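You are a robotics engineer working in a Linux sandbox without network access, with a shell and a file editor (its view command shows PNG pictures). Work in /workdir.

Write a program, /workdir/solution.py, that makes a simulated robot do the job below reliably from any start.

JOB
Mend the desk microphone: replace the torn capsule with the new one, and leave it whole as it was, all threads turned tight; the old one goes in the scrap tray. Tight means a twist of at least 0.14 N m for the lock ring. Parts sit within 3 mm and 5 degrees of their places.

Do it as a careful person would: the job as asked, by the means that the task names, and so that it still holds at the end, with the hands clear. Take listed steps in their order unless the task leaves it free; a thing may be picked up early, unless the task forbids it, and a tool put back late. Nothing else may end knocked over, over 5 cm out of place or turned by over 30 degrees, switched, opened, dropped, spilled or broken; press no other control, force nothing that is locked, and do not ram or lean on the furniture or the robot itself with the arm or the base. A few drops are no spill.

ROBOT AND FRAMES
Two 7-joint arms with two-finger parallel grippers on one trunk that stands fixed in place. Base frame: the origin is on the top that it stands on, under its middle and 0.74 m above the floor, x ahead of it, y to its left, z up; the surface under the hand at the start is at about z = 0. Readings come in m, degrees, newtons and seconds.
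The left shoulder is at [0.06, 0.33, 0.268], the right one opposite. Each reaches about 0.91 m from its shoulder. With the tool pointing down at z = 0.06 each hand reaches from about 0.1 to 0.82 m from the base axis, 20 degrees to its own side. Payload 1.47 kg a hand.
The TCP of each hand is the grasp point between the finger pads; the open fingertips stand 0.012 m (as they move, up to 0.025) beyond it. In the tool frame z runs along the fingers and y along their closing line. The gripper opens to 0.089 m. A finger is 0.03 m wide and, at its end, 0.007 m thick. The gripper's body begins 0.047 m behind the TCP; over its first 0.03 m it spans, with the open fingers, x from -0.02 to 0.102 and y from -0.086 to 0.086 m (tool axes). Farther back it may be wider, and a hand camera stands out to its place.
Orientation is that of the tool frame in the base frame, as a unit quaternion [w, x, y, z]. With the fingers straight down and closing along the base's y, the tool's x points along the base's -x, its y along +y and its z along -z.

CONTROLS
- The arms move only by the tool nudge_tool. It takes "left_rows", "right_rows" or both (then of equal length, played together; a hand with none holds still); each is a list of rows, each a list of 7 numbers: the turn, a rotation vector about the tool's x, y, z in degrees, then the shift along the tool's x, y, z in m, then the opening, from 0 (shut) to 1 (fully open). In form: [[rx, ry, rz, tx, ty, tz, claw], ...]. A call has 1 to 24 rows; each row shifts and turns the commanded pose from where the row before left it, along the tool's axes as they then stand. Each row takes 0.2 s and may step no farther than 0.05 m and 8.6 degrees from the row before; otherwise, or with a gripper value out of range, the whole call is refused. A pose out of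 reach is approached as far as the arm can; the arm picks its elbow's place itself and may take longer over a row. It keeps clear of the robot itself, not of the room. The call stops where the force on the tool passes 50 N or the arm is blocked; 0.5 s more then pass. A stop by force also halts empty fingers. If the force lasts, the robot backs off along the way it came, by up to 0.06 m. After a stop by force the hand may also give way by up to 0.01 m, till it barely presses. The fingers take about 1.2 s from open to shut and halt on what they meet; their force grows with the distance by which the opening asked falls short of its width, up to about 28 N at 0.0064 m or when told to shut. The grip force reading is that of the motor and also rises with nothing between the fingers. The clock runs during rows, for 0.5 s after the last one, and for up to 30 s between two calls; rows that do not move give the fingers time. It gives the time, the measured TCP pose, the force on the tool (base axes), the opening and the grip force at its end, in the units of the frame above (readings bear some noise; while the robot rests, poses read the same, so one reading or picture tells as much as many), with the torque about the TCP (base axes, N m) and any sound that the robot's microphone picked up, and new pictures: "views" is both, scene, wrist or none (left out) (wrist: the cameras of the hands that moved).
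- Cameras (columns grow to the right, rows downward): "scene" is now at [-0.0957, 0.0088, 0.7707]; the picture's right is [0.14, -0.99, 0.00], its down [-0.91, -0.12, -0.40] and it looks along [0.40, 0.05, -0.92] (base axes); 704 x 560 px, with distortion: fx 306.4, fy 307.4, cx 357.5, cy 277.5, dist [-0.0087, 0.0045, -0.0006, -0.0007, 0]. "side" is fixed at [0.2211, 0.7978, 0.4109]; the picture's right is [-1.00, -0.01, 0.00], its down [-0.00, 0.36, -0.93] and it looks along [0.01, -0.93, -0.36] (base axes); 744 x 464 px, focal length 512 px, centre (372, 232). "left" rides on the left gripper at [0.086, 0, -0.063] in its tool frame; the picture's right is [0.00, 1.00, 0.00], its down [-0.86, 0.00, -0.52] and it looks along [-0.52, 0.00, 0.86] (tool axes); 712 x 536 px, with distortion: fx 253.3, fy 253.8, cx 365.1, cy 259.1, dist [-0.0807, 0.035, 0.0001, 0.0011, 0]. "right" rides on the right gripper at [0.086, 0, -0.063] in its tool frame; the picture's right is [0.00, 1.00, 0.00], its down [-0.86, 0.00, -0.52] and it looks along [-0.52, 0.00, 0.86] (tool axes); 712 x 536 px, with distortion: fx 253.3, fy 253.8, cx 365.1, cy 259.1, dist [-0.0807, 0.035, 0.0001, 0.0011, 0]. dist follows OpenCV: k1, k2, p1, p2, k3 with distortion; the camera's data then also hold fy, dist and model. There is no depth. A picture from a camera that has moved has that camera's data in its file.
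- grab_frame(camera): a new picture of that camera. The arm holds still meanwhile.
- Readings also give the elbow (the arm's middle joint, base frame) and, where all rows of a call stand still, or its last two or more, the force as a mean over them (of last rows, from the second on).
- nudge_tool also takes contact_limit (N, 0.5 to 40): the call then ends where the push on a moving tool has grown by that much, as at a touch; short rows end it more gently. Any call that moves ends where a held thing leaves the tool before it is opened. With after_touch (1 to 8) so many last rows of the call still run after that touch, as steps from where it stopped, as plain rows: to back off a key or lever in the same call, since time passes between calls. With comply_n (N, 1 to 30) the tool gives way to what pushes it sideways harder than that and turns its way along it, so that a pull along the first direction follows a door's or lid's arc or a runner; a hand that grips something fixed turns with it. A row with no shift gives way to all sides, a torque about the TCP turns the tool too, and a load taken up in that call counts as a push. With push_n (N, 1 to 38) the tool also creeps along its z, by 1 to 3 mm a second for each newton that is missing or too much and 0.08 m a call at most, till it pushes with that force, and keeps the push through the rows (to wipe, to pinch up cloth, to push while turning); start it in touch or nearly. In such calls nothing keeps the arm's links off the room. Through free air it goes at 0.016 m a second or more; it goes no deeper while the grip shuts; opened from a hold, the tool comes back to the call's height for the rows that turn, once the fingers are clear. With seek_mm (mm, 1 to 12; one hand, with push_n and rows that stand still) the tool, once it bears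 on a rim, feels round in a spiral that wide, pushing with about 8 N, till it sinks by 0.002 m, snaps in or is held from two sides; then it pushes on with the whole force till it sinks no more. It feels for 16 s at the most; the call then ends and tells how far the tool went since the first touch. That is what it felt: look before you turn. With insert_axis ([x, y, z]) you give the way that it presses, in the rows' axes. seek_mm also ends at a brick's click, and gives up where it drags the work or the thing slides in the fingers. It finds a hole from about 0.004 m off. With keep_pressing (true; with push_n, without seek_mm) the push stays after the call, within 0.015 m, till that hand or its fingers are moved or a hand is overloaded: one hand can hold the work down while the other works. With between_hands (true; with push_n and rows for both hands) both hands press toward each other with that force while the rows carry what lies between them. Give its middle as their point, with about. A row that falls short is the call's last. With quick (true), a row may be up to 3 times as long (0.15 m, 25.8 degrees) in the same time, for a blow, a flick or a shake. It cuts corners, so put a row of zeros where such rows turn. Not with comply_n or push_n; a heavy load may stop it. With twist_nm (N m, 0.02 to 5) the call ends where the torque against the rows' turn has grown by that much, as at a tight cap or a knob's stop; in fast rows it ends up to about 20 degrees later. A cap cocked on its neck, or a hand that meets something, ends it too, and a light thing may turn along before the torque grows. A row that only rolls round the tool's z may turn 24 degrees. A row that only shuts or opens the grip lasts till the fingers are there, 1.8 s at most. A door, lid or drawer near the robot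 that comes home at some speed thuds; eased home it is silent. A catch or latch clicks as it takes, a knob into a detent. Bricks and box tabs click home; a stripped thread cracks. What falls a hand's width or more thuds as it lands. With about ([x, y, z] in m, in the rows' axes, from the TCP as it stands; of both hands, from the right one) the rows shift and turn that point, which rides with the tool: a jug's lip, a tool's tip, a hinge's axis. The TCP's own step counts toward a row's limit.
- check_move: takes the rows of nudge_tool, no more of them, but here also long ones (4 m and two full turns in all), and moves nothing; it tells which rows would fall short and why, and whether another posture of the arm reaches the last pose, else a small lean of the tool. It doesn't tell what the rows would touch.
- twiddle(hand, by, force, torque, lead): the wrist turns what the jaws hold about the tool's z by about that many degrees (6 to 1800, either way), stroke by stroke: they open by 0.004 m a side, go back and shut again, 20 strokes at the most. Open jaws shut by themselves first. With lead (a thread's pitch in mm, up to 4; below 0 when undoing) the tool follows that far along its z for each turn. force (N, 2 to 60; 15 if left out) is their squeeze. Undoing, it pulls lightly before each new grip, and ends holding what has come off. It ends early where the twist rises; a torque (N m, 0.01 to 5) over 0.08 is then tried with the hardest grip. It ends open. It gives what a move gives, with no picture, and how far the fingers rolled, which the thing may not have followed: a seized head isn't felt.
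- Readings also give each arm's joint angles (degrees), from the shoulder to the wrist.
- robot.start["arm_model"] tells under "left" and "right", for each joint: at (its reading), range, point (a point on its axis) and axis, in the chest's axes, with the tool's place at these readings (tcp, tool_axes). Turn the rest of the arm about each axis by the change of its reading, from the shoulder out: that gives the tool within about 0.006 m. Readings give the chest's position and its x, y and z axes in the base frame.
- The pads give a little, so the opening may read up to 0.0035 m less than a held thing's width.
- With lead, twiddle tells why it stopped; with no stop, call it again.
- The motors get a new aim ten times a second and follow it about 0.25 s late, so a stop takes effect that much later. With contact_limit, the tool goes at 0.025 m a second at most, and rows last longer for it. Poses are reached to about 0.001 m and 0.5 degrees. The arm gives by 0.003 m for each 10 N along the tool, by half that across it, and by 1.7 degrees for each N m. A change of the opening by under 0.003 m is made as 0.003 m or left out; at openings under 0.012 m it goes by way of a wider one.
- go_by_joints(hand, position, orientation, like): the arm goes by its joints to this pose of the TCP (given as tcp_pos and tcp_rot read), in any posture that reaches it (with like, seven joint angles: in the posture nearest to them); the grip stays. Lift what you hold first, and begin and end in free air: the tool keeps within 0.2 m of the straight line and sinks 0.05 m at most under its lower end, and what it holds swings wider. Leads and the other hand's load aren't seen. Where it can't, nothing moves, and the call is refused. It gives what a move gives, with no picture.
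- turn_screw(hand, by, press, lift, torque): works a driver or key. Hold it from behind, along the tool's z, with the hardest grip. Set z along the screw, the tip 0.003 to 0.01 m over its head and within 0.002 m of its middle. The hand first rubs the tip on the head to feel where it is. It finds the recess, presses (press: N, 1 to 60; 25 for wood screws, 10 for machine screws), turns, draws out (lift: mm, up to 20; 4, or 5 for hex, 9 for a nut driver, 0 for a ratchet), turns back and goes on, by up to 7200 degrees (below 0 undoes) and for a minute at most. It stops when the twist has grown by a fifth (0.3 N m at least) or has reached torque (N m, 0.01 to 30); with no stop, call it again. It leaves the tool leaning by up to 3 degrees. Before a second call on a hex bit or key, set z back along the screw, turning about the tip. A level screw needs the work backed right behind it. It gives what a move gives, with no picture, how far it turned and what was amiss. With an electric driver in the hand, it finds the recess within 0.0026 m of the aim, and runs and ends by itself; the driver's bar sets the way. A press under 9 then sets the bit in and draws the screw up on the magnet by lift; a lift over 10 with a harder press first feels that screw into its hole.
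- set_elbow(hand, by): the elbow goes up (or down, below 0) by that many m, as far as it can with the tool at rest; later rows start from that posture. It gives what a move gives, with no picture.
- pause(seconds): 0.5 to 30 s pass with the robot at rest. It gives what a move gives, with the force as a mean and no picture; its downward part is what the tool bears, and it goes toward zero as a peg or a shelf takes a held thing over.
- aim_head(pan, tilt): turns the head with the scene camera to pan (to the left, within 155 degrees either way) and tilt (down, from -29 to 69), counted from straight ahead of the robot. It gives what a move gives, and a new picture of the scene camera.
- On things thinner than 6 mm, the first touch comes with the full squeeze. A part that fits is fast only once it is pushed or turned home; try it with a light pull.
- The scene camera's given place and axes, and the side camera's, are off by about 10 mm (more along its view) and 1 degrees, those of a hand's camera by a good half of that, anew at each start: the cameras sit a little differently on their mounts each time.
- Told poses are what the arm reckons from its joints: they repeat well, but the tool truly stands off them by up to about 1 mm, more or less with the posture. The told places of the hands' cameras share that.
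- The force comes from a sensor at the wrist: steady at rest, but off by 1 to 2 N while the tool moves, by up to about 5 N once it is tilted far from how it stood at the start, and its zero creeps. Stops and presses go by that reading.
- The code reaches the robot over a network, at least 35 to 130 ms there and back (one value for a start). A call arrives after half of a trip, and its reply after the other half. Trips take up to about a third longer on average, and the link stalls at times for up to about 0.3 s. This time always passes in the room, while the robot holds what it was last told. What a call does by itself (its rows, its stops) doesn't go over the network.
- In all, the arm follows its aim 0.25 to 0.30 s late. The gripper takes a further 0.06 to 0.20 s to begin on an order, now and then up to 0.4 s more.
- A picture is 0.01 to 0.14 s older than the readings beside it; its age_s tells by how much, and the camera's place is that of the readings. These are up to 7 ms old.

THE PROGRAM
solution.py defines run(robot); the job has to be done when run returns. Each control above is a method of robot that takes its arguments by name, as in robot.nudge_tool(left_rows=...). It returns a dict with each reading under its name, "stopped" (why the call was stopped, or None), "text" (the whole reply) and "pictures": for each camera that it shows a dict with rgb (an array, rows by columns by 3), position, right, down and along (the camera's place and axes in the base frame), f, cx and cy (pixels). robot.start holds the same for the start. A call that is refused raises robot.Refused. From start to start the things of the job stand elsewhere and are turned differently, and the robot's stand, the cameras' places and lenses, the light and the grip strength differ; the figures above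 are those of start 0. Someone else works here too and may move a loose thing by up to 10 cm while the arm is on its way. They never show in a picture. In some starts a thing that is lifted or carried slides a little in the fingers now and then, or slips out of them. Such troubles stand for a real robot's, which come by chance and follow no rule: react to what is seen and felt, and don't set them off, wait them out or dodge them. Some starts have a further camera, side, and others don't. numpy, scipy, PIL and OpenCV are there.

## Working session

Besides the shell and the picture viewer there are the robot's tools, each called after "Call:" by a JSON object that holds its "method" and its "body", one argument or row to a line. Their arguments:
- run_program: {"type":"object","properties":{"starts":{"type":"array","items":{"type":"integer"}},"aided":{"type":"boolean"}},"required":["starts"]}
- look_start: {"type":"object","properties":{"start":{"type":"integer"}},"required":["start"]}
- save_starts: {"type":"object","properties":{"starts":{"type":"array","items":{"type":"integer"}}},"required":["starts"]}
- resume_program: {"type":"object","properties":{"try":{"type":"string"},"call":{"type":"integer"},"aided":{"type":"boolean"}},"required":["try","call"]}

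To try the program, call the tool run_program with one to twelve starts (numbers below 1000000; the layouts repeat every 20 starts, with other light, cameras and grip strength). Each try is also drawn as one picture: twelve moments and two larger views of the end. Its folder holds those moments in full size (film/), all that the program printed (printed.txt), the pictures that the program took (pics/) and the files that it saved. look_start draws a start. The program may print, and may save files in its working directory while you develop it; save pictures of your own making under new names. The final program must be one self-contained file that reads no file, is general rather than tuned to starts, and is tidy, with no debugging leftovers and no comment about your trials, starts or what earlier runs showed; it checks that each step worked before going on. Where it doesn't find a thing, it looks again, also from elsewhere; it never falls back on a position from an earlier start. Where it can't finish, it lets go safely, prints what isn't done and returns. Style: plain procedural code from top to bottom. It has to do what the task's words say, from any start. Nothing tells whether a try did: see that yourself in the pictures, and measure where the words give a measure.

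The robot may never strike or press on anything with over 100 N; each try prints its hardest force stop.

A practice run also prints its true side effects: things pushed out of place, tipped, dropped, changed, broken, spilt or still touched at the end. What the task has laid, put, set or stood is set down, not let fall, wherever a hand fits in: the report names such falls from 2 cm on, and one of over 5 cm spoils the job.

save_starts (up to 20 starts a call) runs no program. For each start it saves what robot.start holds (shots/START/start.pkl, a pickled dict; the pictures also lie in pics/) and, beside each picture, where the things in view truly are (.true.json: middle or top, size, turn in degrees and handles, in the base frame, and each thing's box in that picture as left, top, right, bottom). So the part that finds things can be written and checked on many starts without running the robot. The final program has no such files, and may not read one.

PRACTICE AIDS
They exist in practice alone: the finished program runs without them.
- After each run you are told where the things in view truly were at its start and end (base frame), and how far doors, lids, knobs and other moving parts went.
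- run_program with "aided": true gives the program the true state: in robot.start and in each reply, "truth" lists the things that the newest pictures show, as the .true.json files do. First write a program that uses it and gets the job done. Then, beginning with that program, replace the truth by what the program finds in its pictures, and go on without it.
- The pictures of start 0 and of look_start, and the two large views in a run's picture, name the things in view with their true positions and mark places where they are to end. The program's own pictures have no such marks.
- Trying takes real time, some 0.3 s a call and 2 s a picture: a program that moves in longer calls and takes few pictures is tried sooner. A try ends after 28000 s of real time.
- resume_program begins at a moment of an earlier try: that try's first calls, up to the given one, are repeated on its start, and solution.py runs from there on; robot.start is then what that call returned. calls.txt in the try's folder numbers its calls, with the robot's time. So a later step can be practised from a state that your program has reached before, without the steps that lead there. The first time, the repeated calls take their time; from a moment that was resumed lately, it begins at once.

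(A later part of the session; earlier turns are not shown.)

```bash
cd /workdir && wc -l main.py && diff -q main.py dev/main_v11.py
```

```text
1552 main.py
```

```bash
cd /workdir && sed -n 1,520p main.py
```

```text
"""Mend the desk microphone: take it apart, scrap the torn capsule, fit the new one, close it again."""
from contextlib import suppress

import cv2
import numpy as np
from scipy.optimize import least_squares
from scipy.spatial.transform import Rotation

RING, GRILLE, SCREEN = 'lock ring', 'mesh grille', 'pop screen'
NEW, TORN = 'new capsule', 'torn capsule'
MIC, BLADE, TRAY, LEAFLET = 'microphone body', 'contact blade', 'scrap tray', 'microphone leaflet'

# How a part rests: how far its axis is tipped toward its yaw, and how far it is spun about that axis.
STANDING, LYING, ON_EDGE, UPSIDE_DOWN = (0, 0), (90, 90), (80, 0), (180, 0)

# Sizes in m. hold: the TCP over the part's foot in a grip from above. seat: the foot's height on the
# microphone. waist: how far from its foot a tipped part is taken; its pos lies under that point.
# layer: how many parts go onto the microphone before it.
CAPSULE = dict(width=0.028, height=0.038, hold=0.037, seat=0.098, waist=0.024, layer=0)
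PARTS = {
    RING: dict(width=0.057, height=0.016, hold=0.030, seat=0.077, waist=0.008, layer=3),
    GRILLE: dict(width=0.044, height=0.066, hold=0.044, seat=0.086, waist=0.033, layer=2),
    SCREEN: dict(width=0.037, height=0.050, hold=0.036, seat=0.092, waist=0.025, layer=1),
    NEW: CAPSULE,
    TORN: CAPSULE,
}
CAPSULES = (NEW, TORN)
BENEATH = {GRILLE: SCREEN, RING: GRILLE}            # the loose part that a part goes over
CAPSULE_THICKNESS = 0.012
MEAN_BORE_RADIUS = 0.0243           # of the ring, between that of its lip and that of its thread
TRAY_SIZE, TRAY_FLOOR = np.array([0.12, 0.09, 0.025]), 0.003
BASE_TOP = 0.015                    # of the microphone's domed base, half way out
PITCH = 0.001
THREAD_LENGTH = 0.003
TIGHT = 0.21                        # N m, half as much again as the job asks for
FULL_OPENING = 0.089
HOVER = 0.215                       # TCP height for a look from over the microphone
CARRY = 0.24                        # TCP height at which a held part clears it, even if it has slid down
HIGH = 0.3                          # TCP height for a wide look
CLOSE = 0.175                       # TCP height for a close look at the capsule's seat
LEAN_TO_STAND_UP = -55              # a part taken at this lean can be given a quarter turn
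FINGER_ROOM = 0.02                  # taken so far from its foot, it then stands before the fingers touch the table
UP = np.array([0.0, 0.0, 1.0])
WORK_MIDDLE, WORK_REACH = np.array([0.28, 0, 0]), np.array([0.38, 0.55])    # where things are looked for
SIDE = {'right': 1, 'left': -1}
READY = np.array([25.0, -15, 0, 64, 0, 131, 0])     # joint angles: the hand high up, the table in plain view
IDLE = np.array([70.0, -10, 0, 45, 0, 70, 0])       # joint angles: out of the other arm's way

bot = {}        # the robot, its last readings, the hand at work and what that holds
things = {}     # what is on the table: name -> pos (on what bears it), yaw, rest
stack = []      # the parts that are on the microphone, the innermost first


class Trouble(Exception):
    """A step did not work out."""


def lost(name, why):
    """The trouble that a thing is not where it was taken to be; it will be searched for."""
    things[name]['lost'] = True
    bot['missed'].setdefault(name, []).append(things[name]['pos'])
    return Trouble(why)


def thing_at(pos, yaw=0, rest=STANDING):
    return dict(pos=pos, yaw=yaw, rest=rest)


def is_tipped(thing):
    return thing['rest'] in (LYING, ON_EDGE)


def is_round(name, thing):
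    return name in (MIC, RING, GRILLE, SCREEN) and not is_tipped(thing)


def top_of(name, thing):
    return thing['pos'][2] + PARTS[name]['width' if is_tipped(thing) else 'height']


def upright_width(name):
    """What the fingers meet when they hold a part as it is fitted."""
    return CAPSULE_THICKNESS if name in CAPSULES else PARTS[name]['width']


# ---------------------------------------------------------------- geometry

def heading(yaw):
    return np.array([np.cos(np.radians(yaw)), np.sin(np.radians(yaw)), 0.0])


def bearing(vector):
    return np.degrees(np.arctan2(vector[1], vector[0]))


def tool(yaw, lean=0):
    """Fingers down, the hand camera looking along yaw; a lean above 0 puts the camera underneath."""
    return Rotation.from_euler('ZY', [yaw, -lean], degrees=True).as_matrix() @ np.diag([-1.0, 1.0, -1.0])


def yaw_of(R):
    return bearing(np.cross(R[:, 1], UP))


def at_height(p, z):
    return np.array([p[0], p[1], z])


def fingertip(opening):
    """How far the fingertips stand beyond the TCP."""
    return np.sqrt(0.055 ** 2 - (opening / 2 - 0.009) ** 2) - 0.030


def other(hand):
    return 'left' if hand == 'right' else 'right'


def shoulder(hand):
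    return at_height(bot['arms'][hand]['point'][0], 0)


def chain(hand, q):
    """Points on the joints' axes, those axes, and the tool's pose, for the joint angles q."""
    arm = bot['arms'][hand]
    turns = Rotation.from_rotvec(arm['axis'] * (q - arm['at'])[:, None], degrees=True).as_matrix()
    R, shift, points, axes = np.eye(3), np.zeros(3), [], []
    for turn, axis, point in zip(turns, arm['axis'], arm['point']):
        points.append(R @ point + shift)
        axes.append(R @ axis)
        shift = shift + R @ (point - turn @ point)
        R = R @ turn
    return np.array(points), np.array(axes), R @ arm['tcp'] + shift, R @ arm['tool_axes'].T


def posture(hand, p, R, q=None):
    """Joint angles for a tool pose, near q or else with the elbow up; None if out of reach."""
    if q is None:
        way = bearing(p - shoulder(hand))
        roll = (way - yaw_of(R)) % 360 - 180
        q = np.array([SIDE[hand] * way, 0, 0, 120, 0, 60, SIDE[hand] * roll])
    low, high = bot['arms'][hand]['range'].T
    willing = np.array([1, 1, 0.03, 1, 1, 1, 1])
    for _ in range(20):
        points, axes, p_now, R_now = chain(hand, q)
        error = np.r_[p - p_now, 0.2 * Rotation.from_matrix(R @ R_now.T).as_rotvec()]
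        if np.linalg.norm(error) < 0.0005:
            return q
        J = np.vstack([np.cross(axes, p_now - points).T, 0.2 * axes.T]) * willing
        step = willing * np.degrees(J.T @ np.linalg.solve(J @ J.T + 1e-4 * np.eye(6), error))
        q = np.clip(q + step / max(1, np.abs(step).max() / 30), low + 3, high - 3)
    return None


# ---------------------------------------------------------------- what is in the way

def shoulder_posts(hand, turn):
    """An arm's column and the housing on its inner side, with the margin that the robot keeps from itself."""
    base = shoulder(hand)
    bulge = base + 0.07 * heading(SIDE[hand] * (turn + 90))
    return [(*base[:2], 0.08, 0, 0.35), (*bulge[:2], 0.07, 0.19, 0.37)]


def thing_posts(name):
    """A thing as upright cylinders: x, y, radius, bottom, top."""
    thing = things[name]
    pos = thing['pos']
    if name == MIC:
        return [(*pos[:2], 0.066, 0, 0.012), (*pos[:2], 0.029, 0, 0.152)]
    along, across = heading(thing['yaw']), heading(thing['yaw'] + 90)
    if name == TRAY:
        return [(*(pos + a * along + b * across)[:2], 0.028, 0, 0.025)
                for a in (-0.04, 0, 0.04) for b in (-0.025, 0.025)]
    if name == LEAFLET:
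        return [(*(pos + a * along + b * across)[:2], 0.03, 0, min(0.27, 1.73 * b + 0.03))
                for a in np.linspace(-0.19, 0.19, 11) for b in (0.025, 0.06, 0.095, 0.13, 0.165)]
    part = PARTS[name]
    radius = np.hypot(part['width'] / 2, part['waist'] * is_tipped(thing))
    return [(*pos[:2], radius, 0, top_of(name, thing))]


def posts(hand, but=None):
    """All that a hand has to keep clear of: the mast, the resting arm and the things on the table."""
    found = [(0, 0, 0.04, 0, 0.12), (-0.025, 0, 0.035, 0, 0.2), (-0.05, 0, 0.035, 0, 0.35), (-0.09, 0, 0.05, 0, 0.9)]
    found += shoulder_posts(other(hand), IDLE[0]) + [(*shoulder(other(hand))[:2], 0.085, 0.35, 0.62)]
    for name in things:
        if name != but:
            found += thing_posts(name)
    return found


def clearance(hand, q, obstacles, opening, load=None):
    """The least gap between the obstacles and the hand with its load, the wrist and the forearm."""
    points, _, p, R = chain(hand, q)
    finger, knuckle = opening / 2 + 0.004, opening / 2 + 0.024
    balls = [(x, s * y, z, r) for s in (-1, 1) for x, y, z, r in (
        (0.007, finger, 0.006, 0.01), (-0.007, finger, 0.006, 0.01), (0, knuckle, -0.03, 0.018),
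        (0, 0.025, -0.085, 0.038))]
    balls += [(0.08, 0, -0.07, 0.022), (0.05, 0, -0.11, 0.02), (0, 0, -0.14, 0.042), (0, 0, -0.19, 0.045),
              (0, 0, -0.25, 0.047)]
    if load:
        balls += [(0, 0, 0.018, 0.03), (0, 0, PARTS[load['name']]['hold'], 0.025)]
    balls = np.array(balls)
    forearm = points[5] + np.outer([0, 0.25, 0.5], points[3] - points[5])
    centres = np.vstack([p + balls[:, :3] @ R.T, forearm])
    radii = np.r_[balls[:, 3], 0.065, 0.055, 0.055]
    post = np.array(obstacles + shoulder_posts(hand, q[0]))
    aside = np.linalg.norm(centres[:, None, :2] - post[:, :2], axis=2) - post[:, 2]
    beyond = np.maximum(post[:, 3] - centres[:, 2:], centres[:, 2:] - post[:, 4])
    gap = np.hypot(np.maximum(aside, 0), np.maximum(beyond, 0)) + np.minimum(np.maximum(aside, beyond), 0)
    walls = np.minimum(0.66 - centres[:, 0], 0.62 - np.abs(centres[:, 1]))
    return (np.minimum(gap.min(axis=1), walls) - radii).min()


def has_failed(hand, p, R, within=0.02):
    """Whether a hand was held up before on its way to about this pose, within so much of its height."""
    return any(who == hand and (np.abs(p - p_bad) < [0.04, 0.04, within]).all() and np.trace(R.T @ R_bad) > 2.5
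               for who, p_bad, R_bad in bot['failed'])


def ease(hand, p, R, top, but=None, opening=0.07):
    """How freely a hand comes straight down from top to a pose: up to 0.03, below 0 if it can't."""
    obstacles = posts(hand, but)
    low, high = bot['arms'][hand]['range'].T
    q, worst = None, 0.002 if has_failed(hand, p, R, 0.1) else 0.03
    for z in np.linspace(top, p[2], 3):
        q = posture(hand, at_height(p, z), R, q)
        if q is None:
            return -1
        slack = min((q - low).min(), (high - q).min(), abs(q[5]) - 6, q[3] - 30)
        worst = min(worst, clearance(hand, q, obstacles, opening), 0.002 * (slack - 3))
        if worst < 0:
            break
    return worst


def easiest(options, rate, enough=0.018):
    """The first option that is rated enough, else the best that can be done at all, else None."""
    best, best_rating = None, 0
    for option in options:
        rating = rate(option)
        if rating >= enough:
            return option
        if rating > best_rating:
            best, best_rating = option, rating
    return best


def yaws_for(hand, p, step=30):
    """Yaws of a hand over p, those first that leave its wrist the most play."""
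    middle = bearing(p - shoulder(hand)) + 180
    return [middle + turn for turn in sorted(range(-150, 151, step), key=abs)]


def bare_spots(hand, near, but=None):
    """Places on the table with room around them, in the hand's good reach, the nearest first."""
    spots = np.array([(x, y, 0) for x in np.arange(0.08, 0.56, 0.03) for y in np.arange(-0.27, 0.28, 0.03)])
    post = np.array([post for post in posts(hand, but) + shoulder_posts(hand, 0) if post[3] < 0.1])
    room = (np.linalg.norm(spots[:, None, :2] - post[:, :2], axis=2) - post[:, 2]).min(axis=1)
    reach = np.linalg.norm(spots - shoulder(hand), axis=1)
    room = np.minimum(room, np.linalg.norm(spots - shoulder(other(hand)), axis=1) - 0.15)
    cost = np.linalg.norm(spots - near, axis=1) + 10 * np.maximum(0, 0.07 - room) + np.maximum(0, 0.2 - spots[:, 0])
    return [spots[i] for i in np.argsort(cost) if room[i] > 0.045 and 0.26 < reach[i] < 0.62]


# ---------------------------------------------------------------- moving

def reading(name):
    return np.array(bot['reply'][bot['hand'] + '_' + name], float)


def pose():
    w, x, y, z = reading('tcp_rot')
    return reading('tcp_pos'), Rotation.from_quat([x, y, z, w]).as_matrix()


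def may_be_on_microphone(name, place):
    """Whether a part that was last over this place can have fallen onto its seat."""
    return name in PARTS and PARTS[name]['layer'] == len(stack) and np.linalg.norm(place - things[MIC]['pos']) < 0.02


def check_hold():
    """Notice when the held part is gone. A capsule may merely have turned in the fingers."""
    held, gone = bot['held'], 'left the tool' in str(bot['reply']['stopped'])
    if not held or not gone and reading('opening') > held['width'] - 0.004:
        return
    if held['name'] in CAPSULES:
        bot['reply'] = bot['robot'].pause(seconds=1.5)
        held['width'] = float(reading('opening'))
        if held['width'] > 0.004:
            return
    name, below = held['name'], at_height(pose()[0], 0)
    bot['held'] = None
    bot['fallen'].add(name)
    if may_be_on_microphone(name, below):
        stack.append(name)
    else:
        things[name] = dict(thing_at(below), lost=True)
    raise Trouble('the %s slipped out of the fingers' % name)


def act(control, **arguments):
    """Call a control and keep its readings."""
    reply = bot['reply'] = getattr(bot['robot'], control)(**arguments)
    bot['snapped'] |= 'snap' in reply['text'].partition('heard:')[2]
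    check_hold()
    return reply


def nudge(rows, **options):
    """Play rows (turn and shift) with the present grip; tells why they were stopped, if they were."""
    rows = [[*map(float, row), bot['claw'][bot['hand']]] for row in rows]
    for first in range(0, len(rows), 24):
        stopped = act('nudge_tool', **{bot['hand'] + '_rows': rows[first:first + 24]}, **options)['stopped']
        if stopped:
            return stopped
    return None


def stay(rows, **options):
    return nudge([[0] * 6] * rows, **options)


def held_up(p, R):
    """The trouble that the arm did not get to a pose; other poses will be preferred from now on."""
    bot['failed'].append((bot['hand'], p, R))
    return Trouble('the %s arm was held up on its way' % bot['hand'])


def move(p, R=None, step=0.04, tries=2, **options):
    """Go straight to a pose. With a contact limit, tells whether a touch ended the move."""
    p0, R0 = pose()
    R = R0 if R is None else R
    turn = Rotation.from_matrix(R0.T @ R).as_rotvec(degrees=True)
    count = int(max(np.linalg.norm(p - p0) / step, np.linalg.norm(turn) / 8)) + 1
    turned = R0 @ Rotation.from_rotvec(np.outer(np.arange(count), turn) / count, degrees=True).as_matrix()
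    stopped = nudge([[*turn / count, *R_row.T @ (p - p0) / count] for R_row in turned], **options)
    if stopped and options:
        return True
    if not stopped and np.linalg.norm(pose()[0] - p) < 0.004:
        return False
    if stopped or tries == 1:
        raise held_up(p, R)
    return move(p, R, step, tries - 1, **options)


def rise(z):
    p = pose()[0]
    if p[2] < z - 0.005:
        move(at_height(p, z))


def roll(degrees, lead=0.0, step=20, **options):
    count = int(np.ceil(abs(degrees) / step))
    return nudge([[0, 0, degrees / count, 0, 0, lead * degrees / 360 / count]] * count, **options)


def jaws(opening, **options):
    """Open or shut the fingers; gives the opening that they come to."""
    bot['claw'][bot['hand']] = float(min(1.0, opening / FULL_OPENING))
    stay(1, **options)
    return float(reading('opening'))


def swing(q, halvings=3):
    """Go by the joints to the posture q, in shorter hops if need be. Tells whether the arm found a way."""
    p, R = chain(bot['hand'], q)[2:]
    x, y, z, w = Rotation.from_matrix(R).as_quat()
    try:
        act('go_by_joints', hand=bot['hand'], position=p.tolist(), orientation=[w, x, y, z], like=q.tolist())
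    except bot['robot'].Refused:
        return halvings > 0 and swing((reading('joint angles') + q) / 2, halvings - 1) and swing(q, halvings - 1)
    return np.linalg.norm(pose()[0] - p) < 0.01


def routes(hand, q, p, R, near):
    """Ways from the posture q to a pose, as a height to rise to and the postures to pass; low ones first."""
    p0, R0 = chain(hand, q)[2:]
    goal = posture(hand, p, R, near)
    if goal is None:
        return
    for height in (0, 0.14, HOVER, CARRY, HIGH):
        first = posture(hand, at_height(p0, max(p0[2], height)), R0, q)
        last = posture(hand, at_height(p, max(p[2], height)), R, goal)
        if first is None or last is None:
            continue
        yield height, [first, last]
        middle = (first + last) / 2
        p_mid, R_mid = chain(hand, middle)[2:]
        inward = heading(bearing(shoulder(hand) - p_mid))
        shifts = (0.05 * UP, 0.1 * inward, 0.1 * inward + 0.08 * UP, 0.2 * inward, -0.08 * inward)
        by_ways = [posture(hand, p_mid + shift, R_mid, middle) for shift in shifts]
        by_ways += [posture(hand, chain(hand, end)[2] + 0.15 * heading(0), chain(hand, end)[3], end)
                    for end in (first, last)]
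        for by_way in by_ways + [READY] * (height == HIGH):
            if by_way is not None:
                yield height, [first, by_way, last]


def travel(p, R, near=None):
    """Take the hand through free air to a pose, by a route that keeps clear of everything."""
    hand = bot['hand']
    obstacles, opening = posts(hand) + [(0, 0, 2, -1, 0)], float(reading('opening'))

    def rate(route):
        stops = route[1]
        gap = min(clearance(hand, a + (b - a) * part, obstacles, opening, bot['held'])
                  for a, b in zip(stops, stops[1:]) for part in np.linspace(0, 1, 13))
        failures = sum(has_failed(hand, *chain(hand, stop)[2:]) for stop in stops)
        return (gap - least) / 10 ** failures

    q = reading('joint angles')
    least = min(0, clearance(hand, q, obstacles, opening, bot['held'])) - 0.004
    route = easiest(routes(hand, q, p, R, near), rate, enough=0.014 - least)
    if route is None:
        raise held_up(p, R)
    rise(route[0])
    for stop in route[1][1:]:
        if not swing(stop):
            raise held_up(*chain(hand, stop)[2:])
    if route[0] > p[2]:
        move(p, R)


def raise_arm(hand, q=READY):
    """Raise an arm over its own shoulder."""
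    bot['hand'] = hand
    if pose()[0][2] < 0.55:
        travel(*chain(hand, READY)[2:], READY)
    if np.abs(reading('joint angles') - q).max() > 10 and not swing(q):
        raise Trouble('the %s arm cannot be raised' % hand)


def take_over(hand):
    """Put a hand to work; the other one rests with its shoulder housing turned away from the table."""
    if bot['working'] != hand:
        raise_arm(other(hand))
        raise_arm(hand)
        raise_arm(other(hand), IDLE)
    bot['hand'] = bot['working'] = hand


def use(hand):
    take_over(hand)
    if hand not in bot['mounts']:
        calibrate()


# ---------------------------------------------------------------- seeing

def cylinder(radius, bottom, top, count=40):
    return np.array([radius * heading(yaw) + z * UP for yaw in np.arange(count) * 360 / count for z in (bottom, top)])


def box(x, y, z):
    return np.array([(a, b, c) for a in x for b in y for c in z])


def shapes():
    """Each thing, upright and along x, as convex solids with their looks; earlier solids hide later ones.
    Some parts show other sides when they rest otherwise."""
    disc = cylinder(0.0133, -0.0055, 0.0055, 24)[:, [0, 2, 1]] + 0.024 * UP
    block = box((-0.01, 0.01), (-0.006, 0.006), (0, 0.0105))
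    sheet = np.vstack([box((-0.21, 0.21), (0,), (0,)), box((-0.21, 0.21), (0.153,), (0.265,))])
    return {MIC: [(None, cylinder(0.031, 0.02, 0.152, 12)), ('dark', cylinder(0.0657, 0, 0.009, 90))],
            TRAY: [('red', box(*np.outer(TRAY_SIZE[:2] / 2, (-1, 1)), (0, TRAY_SIZE[2])))],
            LEAFLET: [('pale', sheet)],
            RING: [('steel', cylinder(0.0285, 0, 0.016))],
            GRILLE: [('mesh', cylinder(0.02, 0.061, 0.062)), (None, cylinder(0.023, 0, 0.06))],
            (GRILLE, LYING): [('wires', cylinder(0.022, 0.003, 0.063))],
            SCREEN: [('orange', cylinder(0.0185, 0.002, 0.05))],
            NEW: [('gold', disc), (None, block)],
            (NEW, LYING): [('pale', block[block[:, 1] > 0]), ('gold', disc)],
            (NEW, ON_EDGE): [('pale', block[block[:, 0] < 0]), ('gold', disc)],
            TORN: [('olive', disc), ('olive', block)],
            BLADE: [('gold', box((-0.005, 0.005), (-0.0015, 0.0015), (0, 0.008)))]}


SHAPES = shapes()
CLEAR_ENOUGH = {MIC: 0.13, TRAY: 0.25, LEAFLET: 0.25, RING: 0.15, GRILLE: 0.1, SCREEN: 0.25, NEW: 0.2, TORN: 0.2}
CLEAR_GRILLE_TOP = 0.22             # only a standing grille shows its lattice top so clearly
CLEAR_HELD_RING = 0.05              # the fingers hide much of it


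def frame(name, thing):
    """How a thing is turned as it rests, and where its foot is."""
    turn = Rotation.from_euler('ZYZ', [thing['yaw'] or 0, *thing['rest']], degrees=True).as_matrix()
    if thing['rest'] == STANDING:
        return turn, thing['pos']
    lowest = min((points @ turn[2]).min() for _, points in SHAPES[name])
    return turn, thing['pos'] - at_height(turn[:, 2] * PARTS[name]['waist'], lowest)


def solids(name, thing):
    turn, foot = frame(name, thing)
    return [(look, points @ turn.T + foot) for look, points in SHAPES.get((name, thing['rest']), SHAPES[name])]


def hand_solids():
    """The fingers and the body of the hand at work."""
    p, R = pose()
    gap = reading('opening') / 2 - 0.005
    parts = [box((-0.02, 0.02), (side * gap, side * (gap + 0.03)), (-0.04, 0.027)) for side in (-1, 1)]
    parts.append(box((-0.03, 0.03), (-0.1, 0.1), (-0.045, -0.015)))
    return [p + part @ R.T for part in parts]


def held_solids():
    held, (p, R) = bot['held'], pose()
    return [p + cylinder(PARTS[held['name']]['width'] / 2, 0, held['anchor'][2] + 0.002) @ R.T] if held else []


def robot_solids():
    """The mast and the arms' columns."""
    mast = [cylinder(0.045, 0, 0.05), box((-0.04, 0.035), (-0.022, 0.022), (0, 0.19))]
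    return mast + [shoulder(hand) + cylinder(0.055, 0, 0.27) for hand in SIDE]


def upper_arm_solids():
    joints = [chain(hand, np.array(bot['reply'][hand + '_joint angles']))[0] for hand in SIDE]
    return [np.vstack([points[i] + cylinder(0.06, -0.04, 0.04) for i in (1, 3)]) for points in joints]
```

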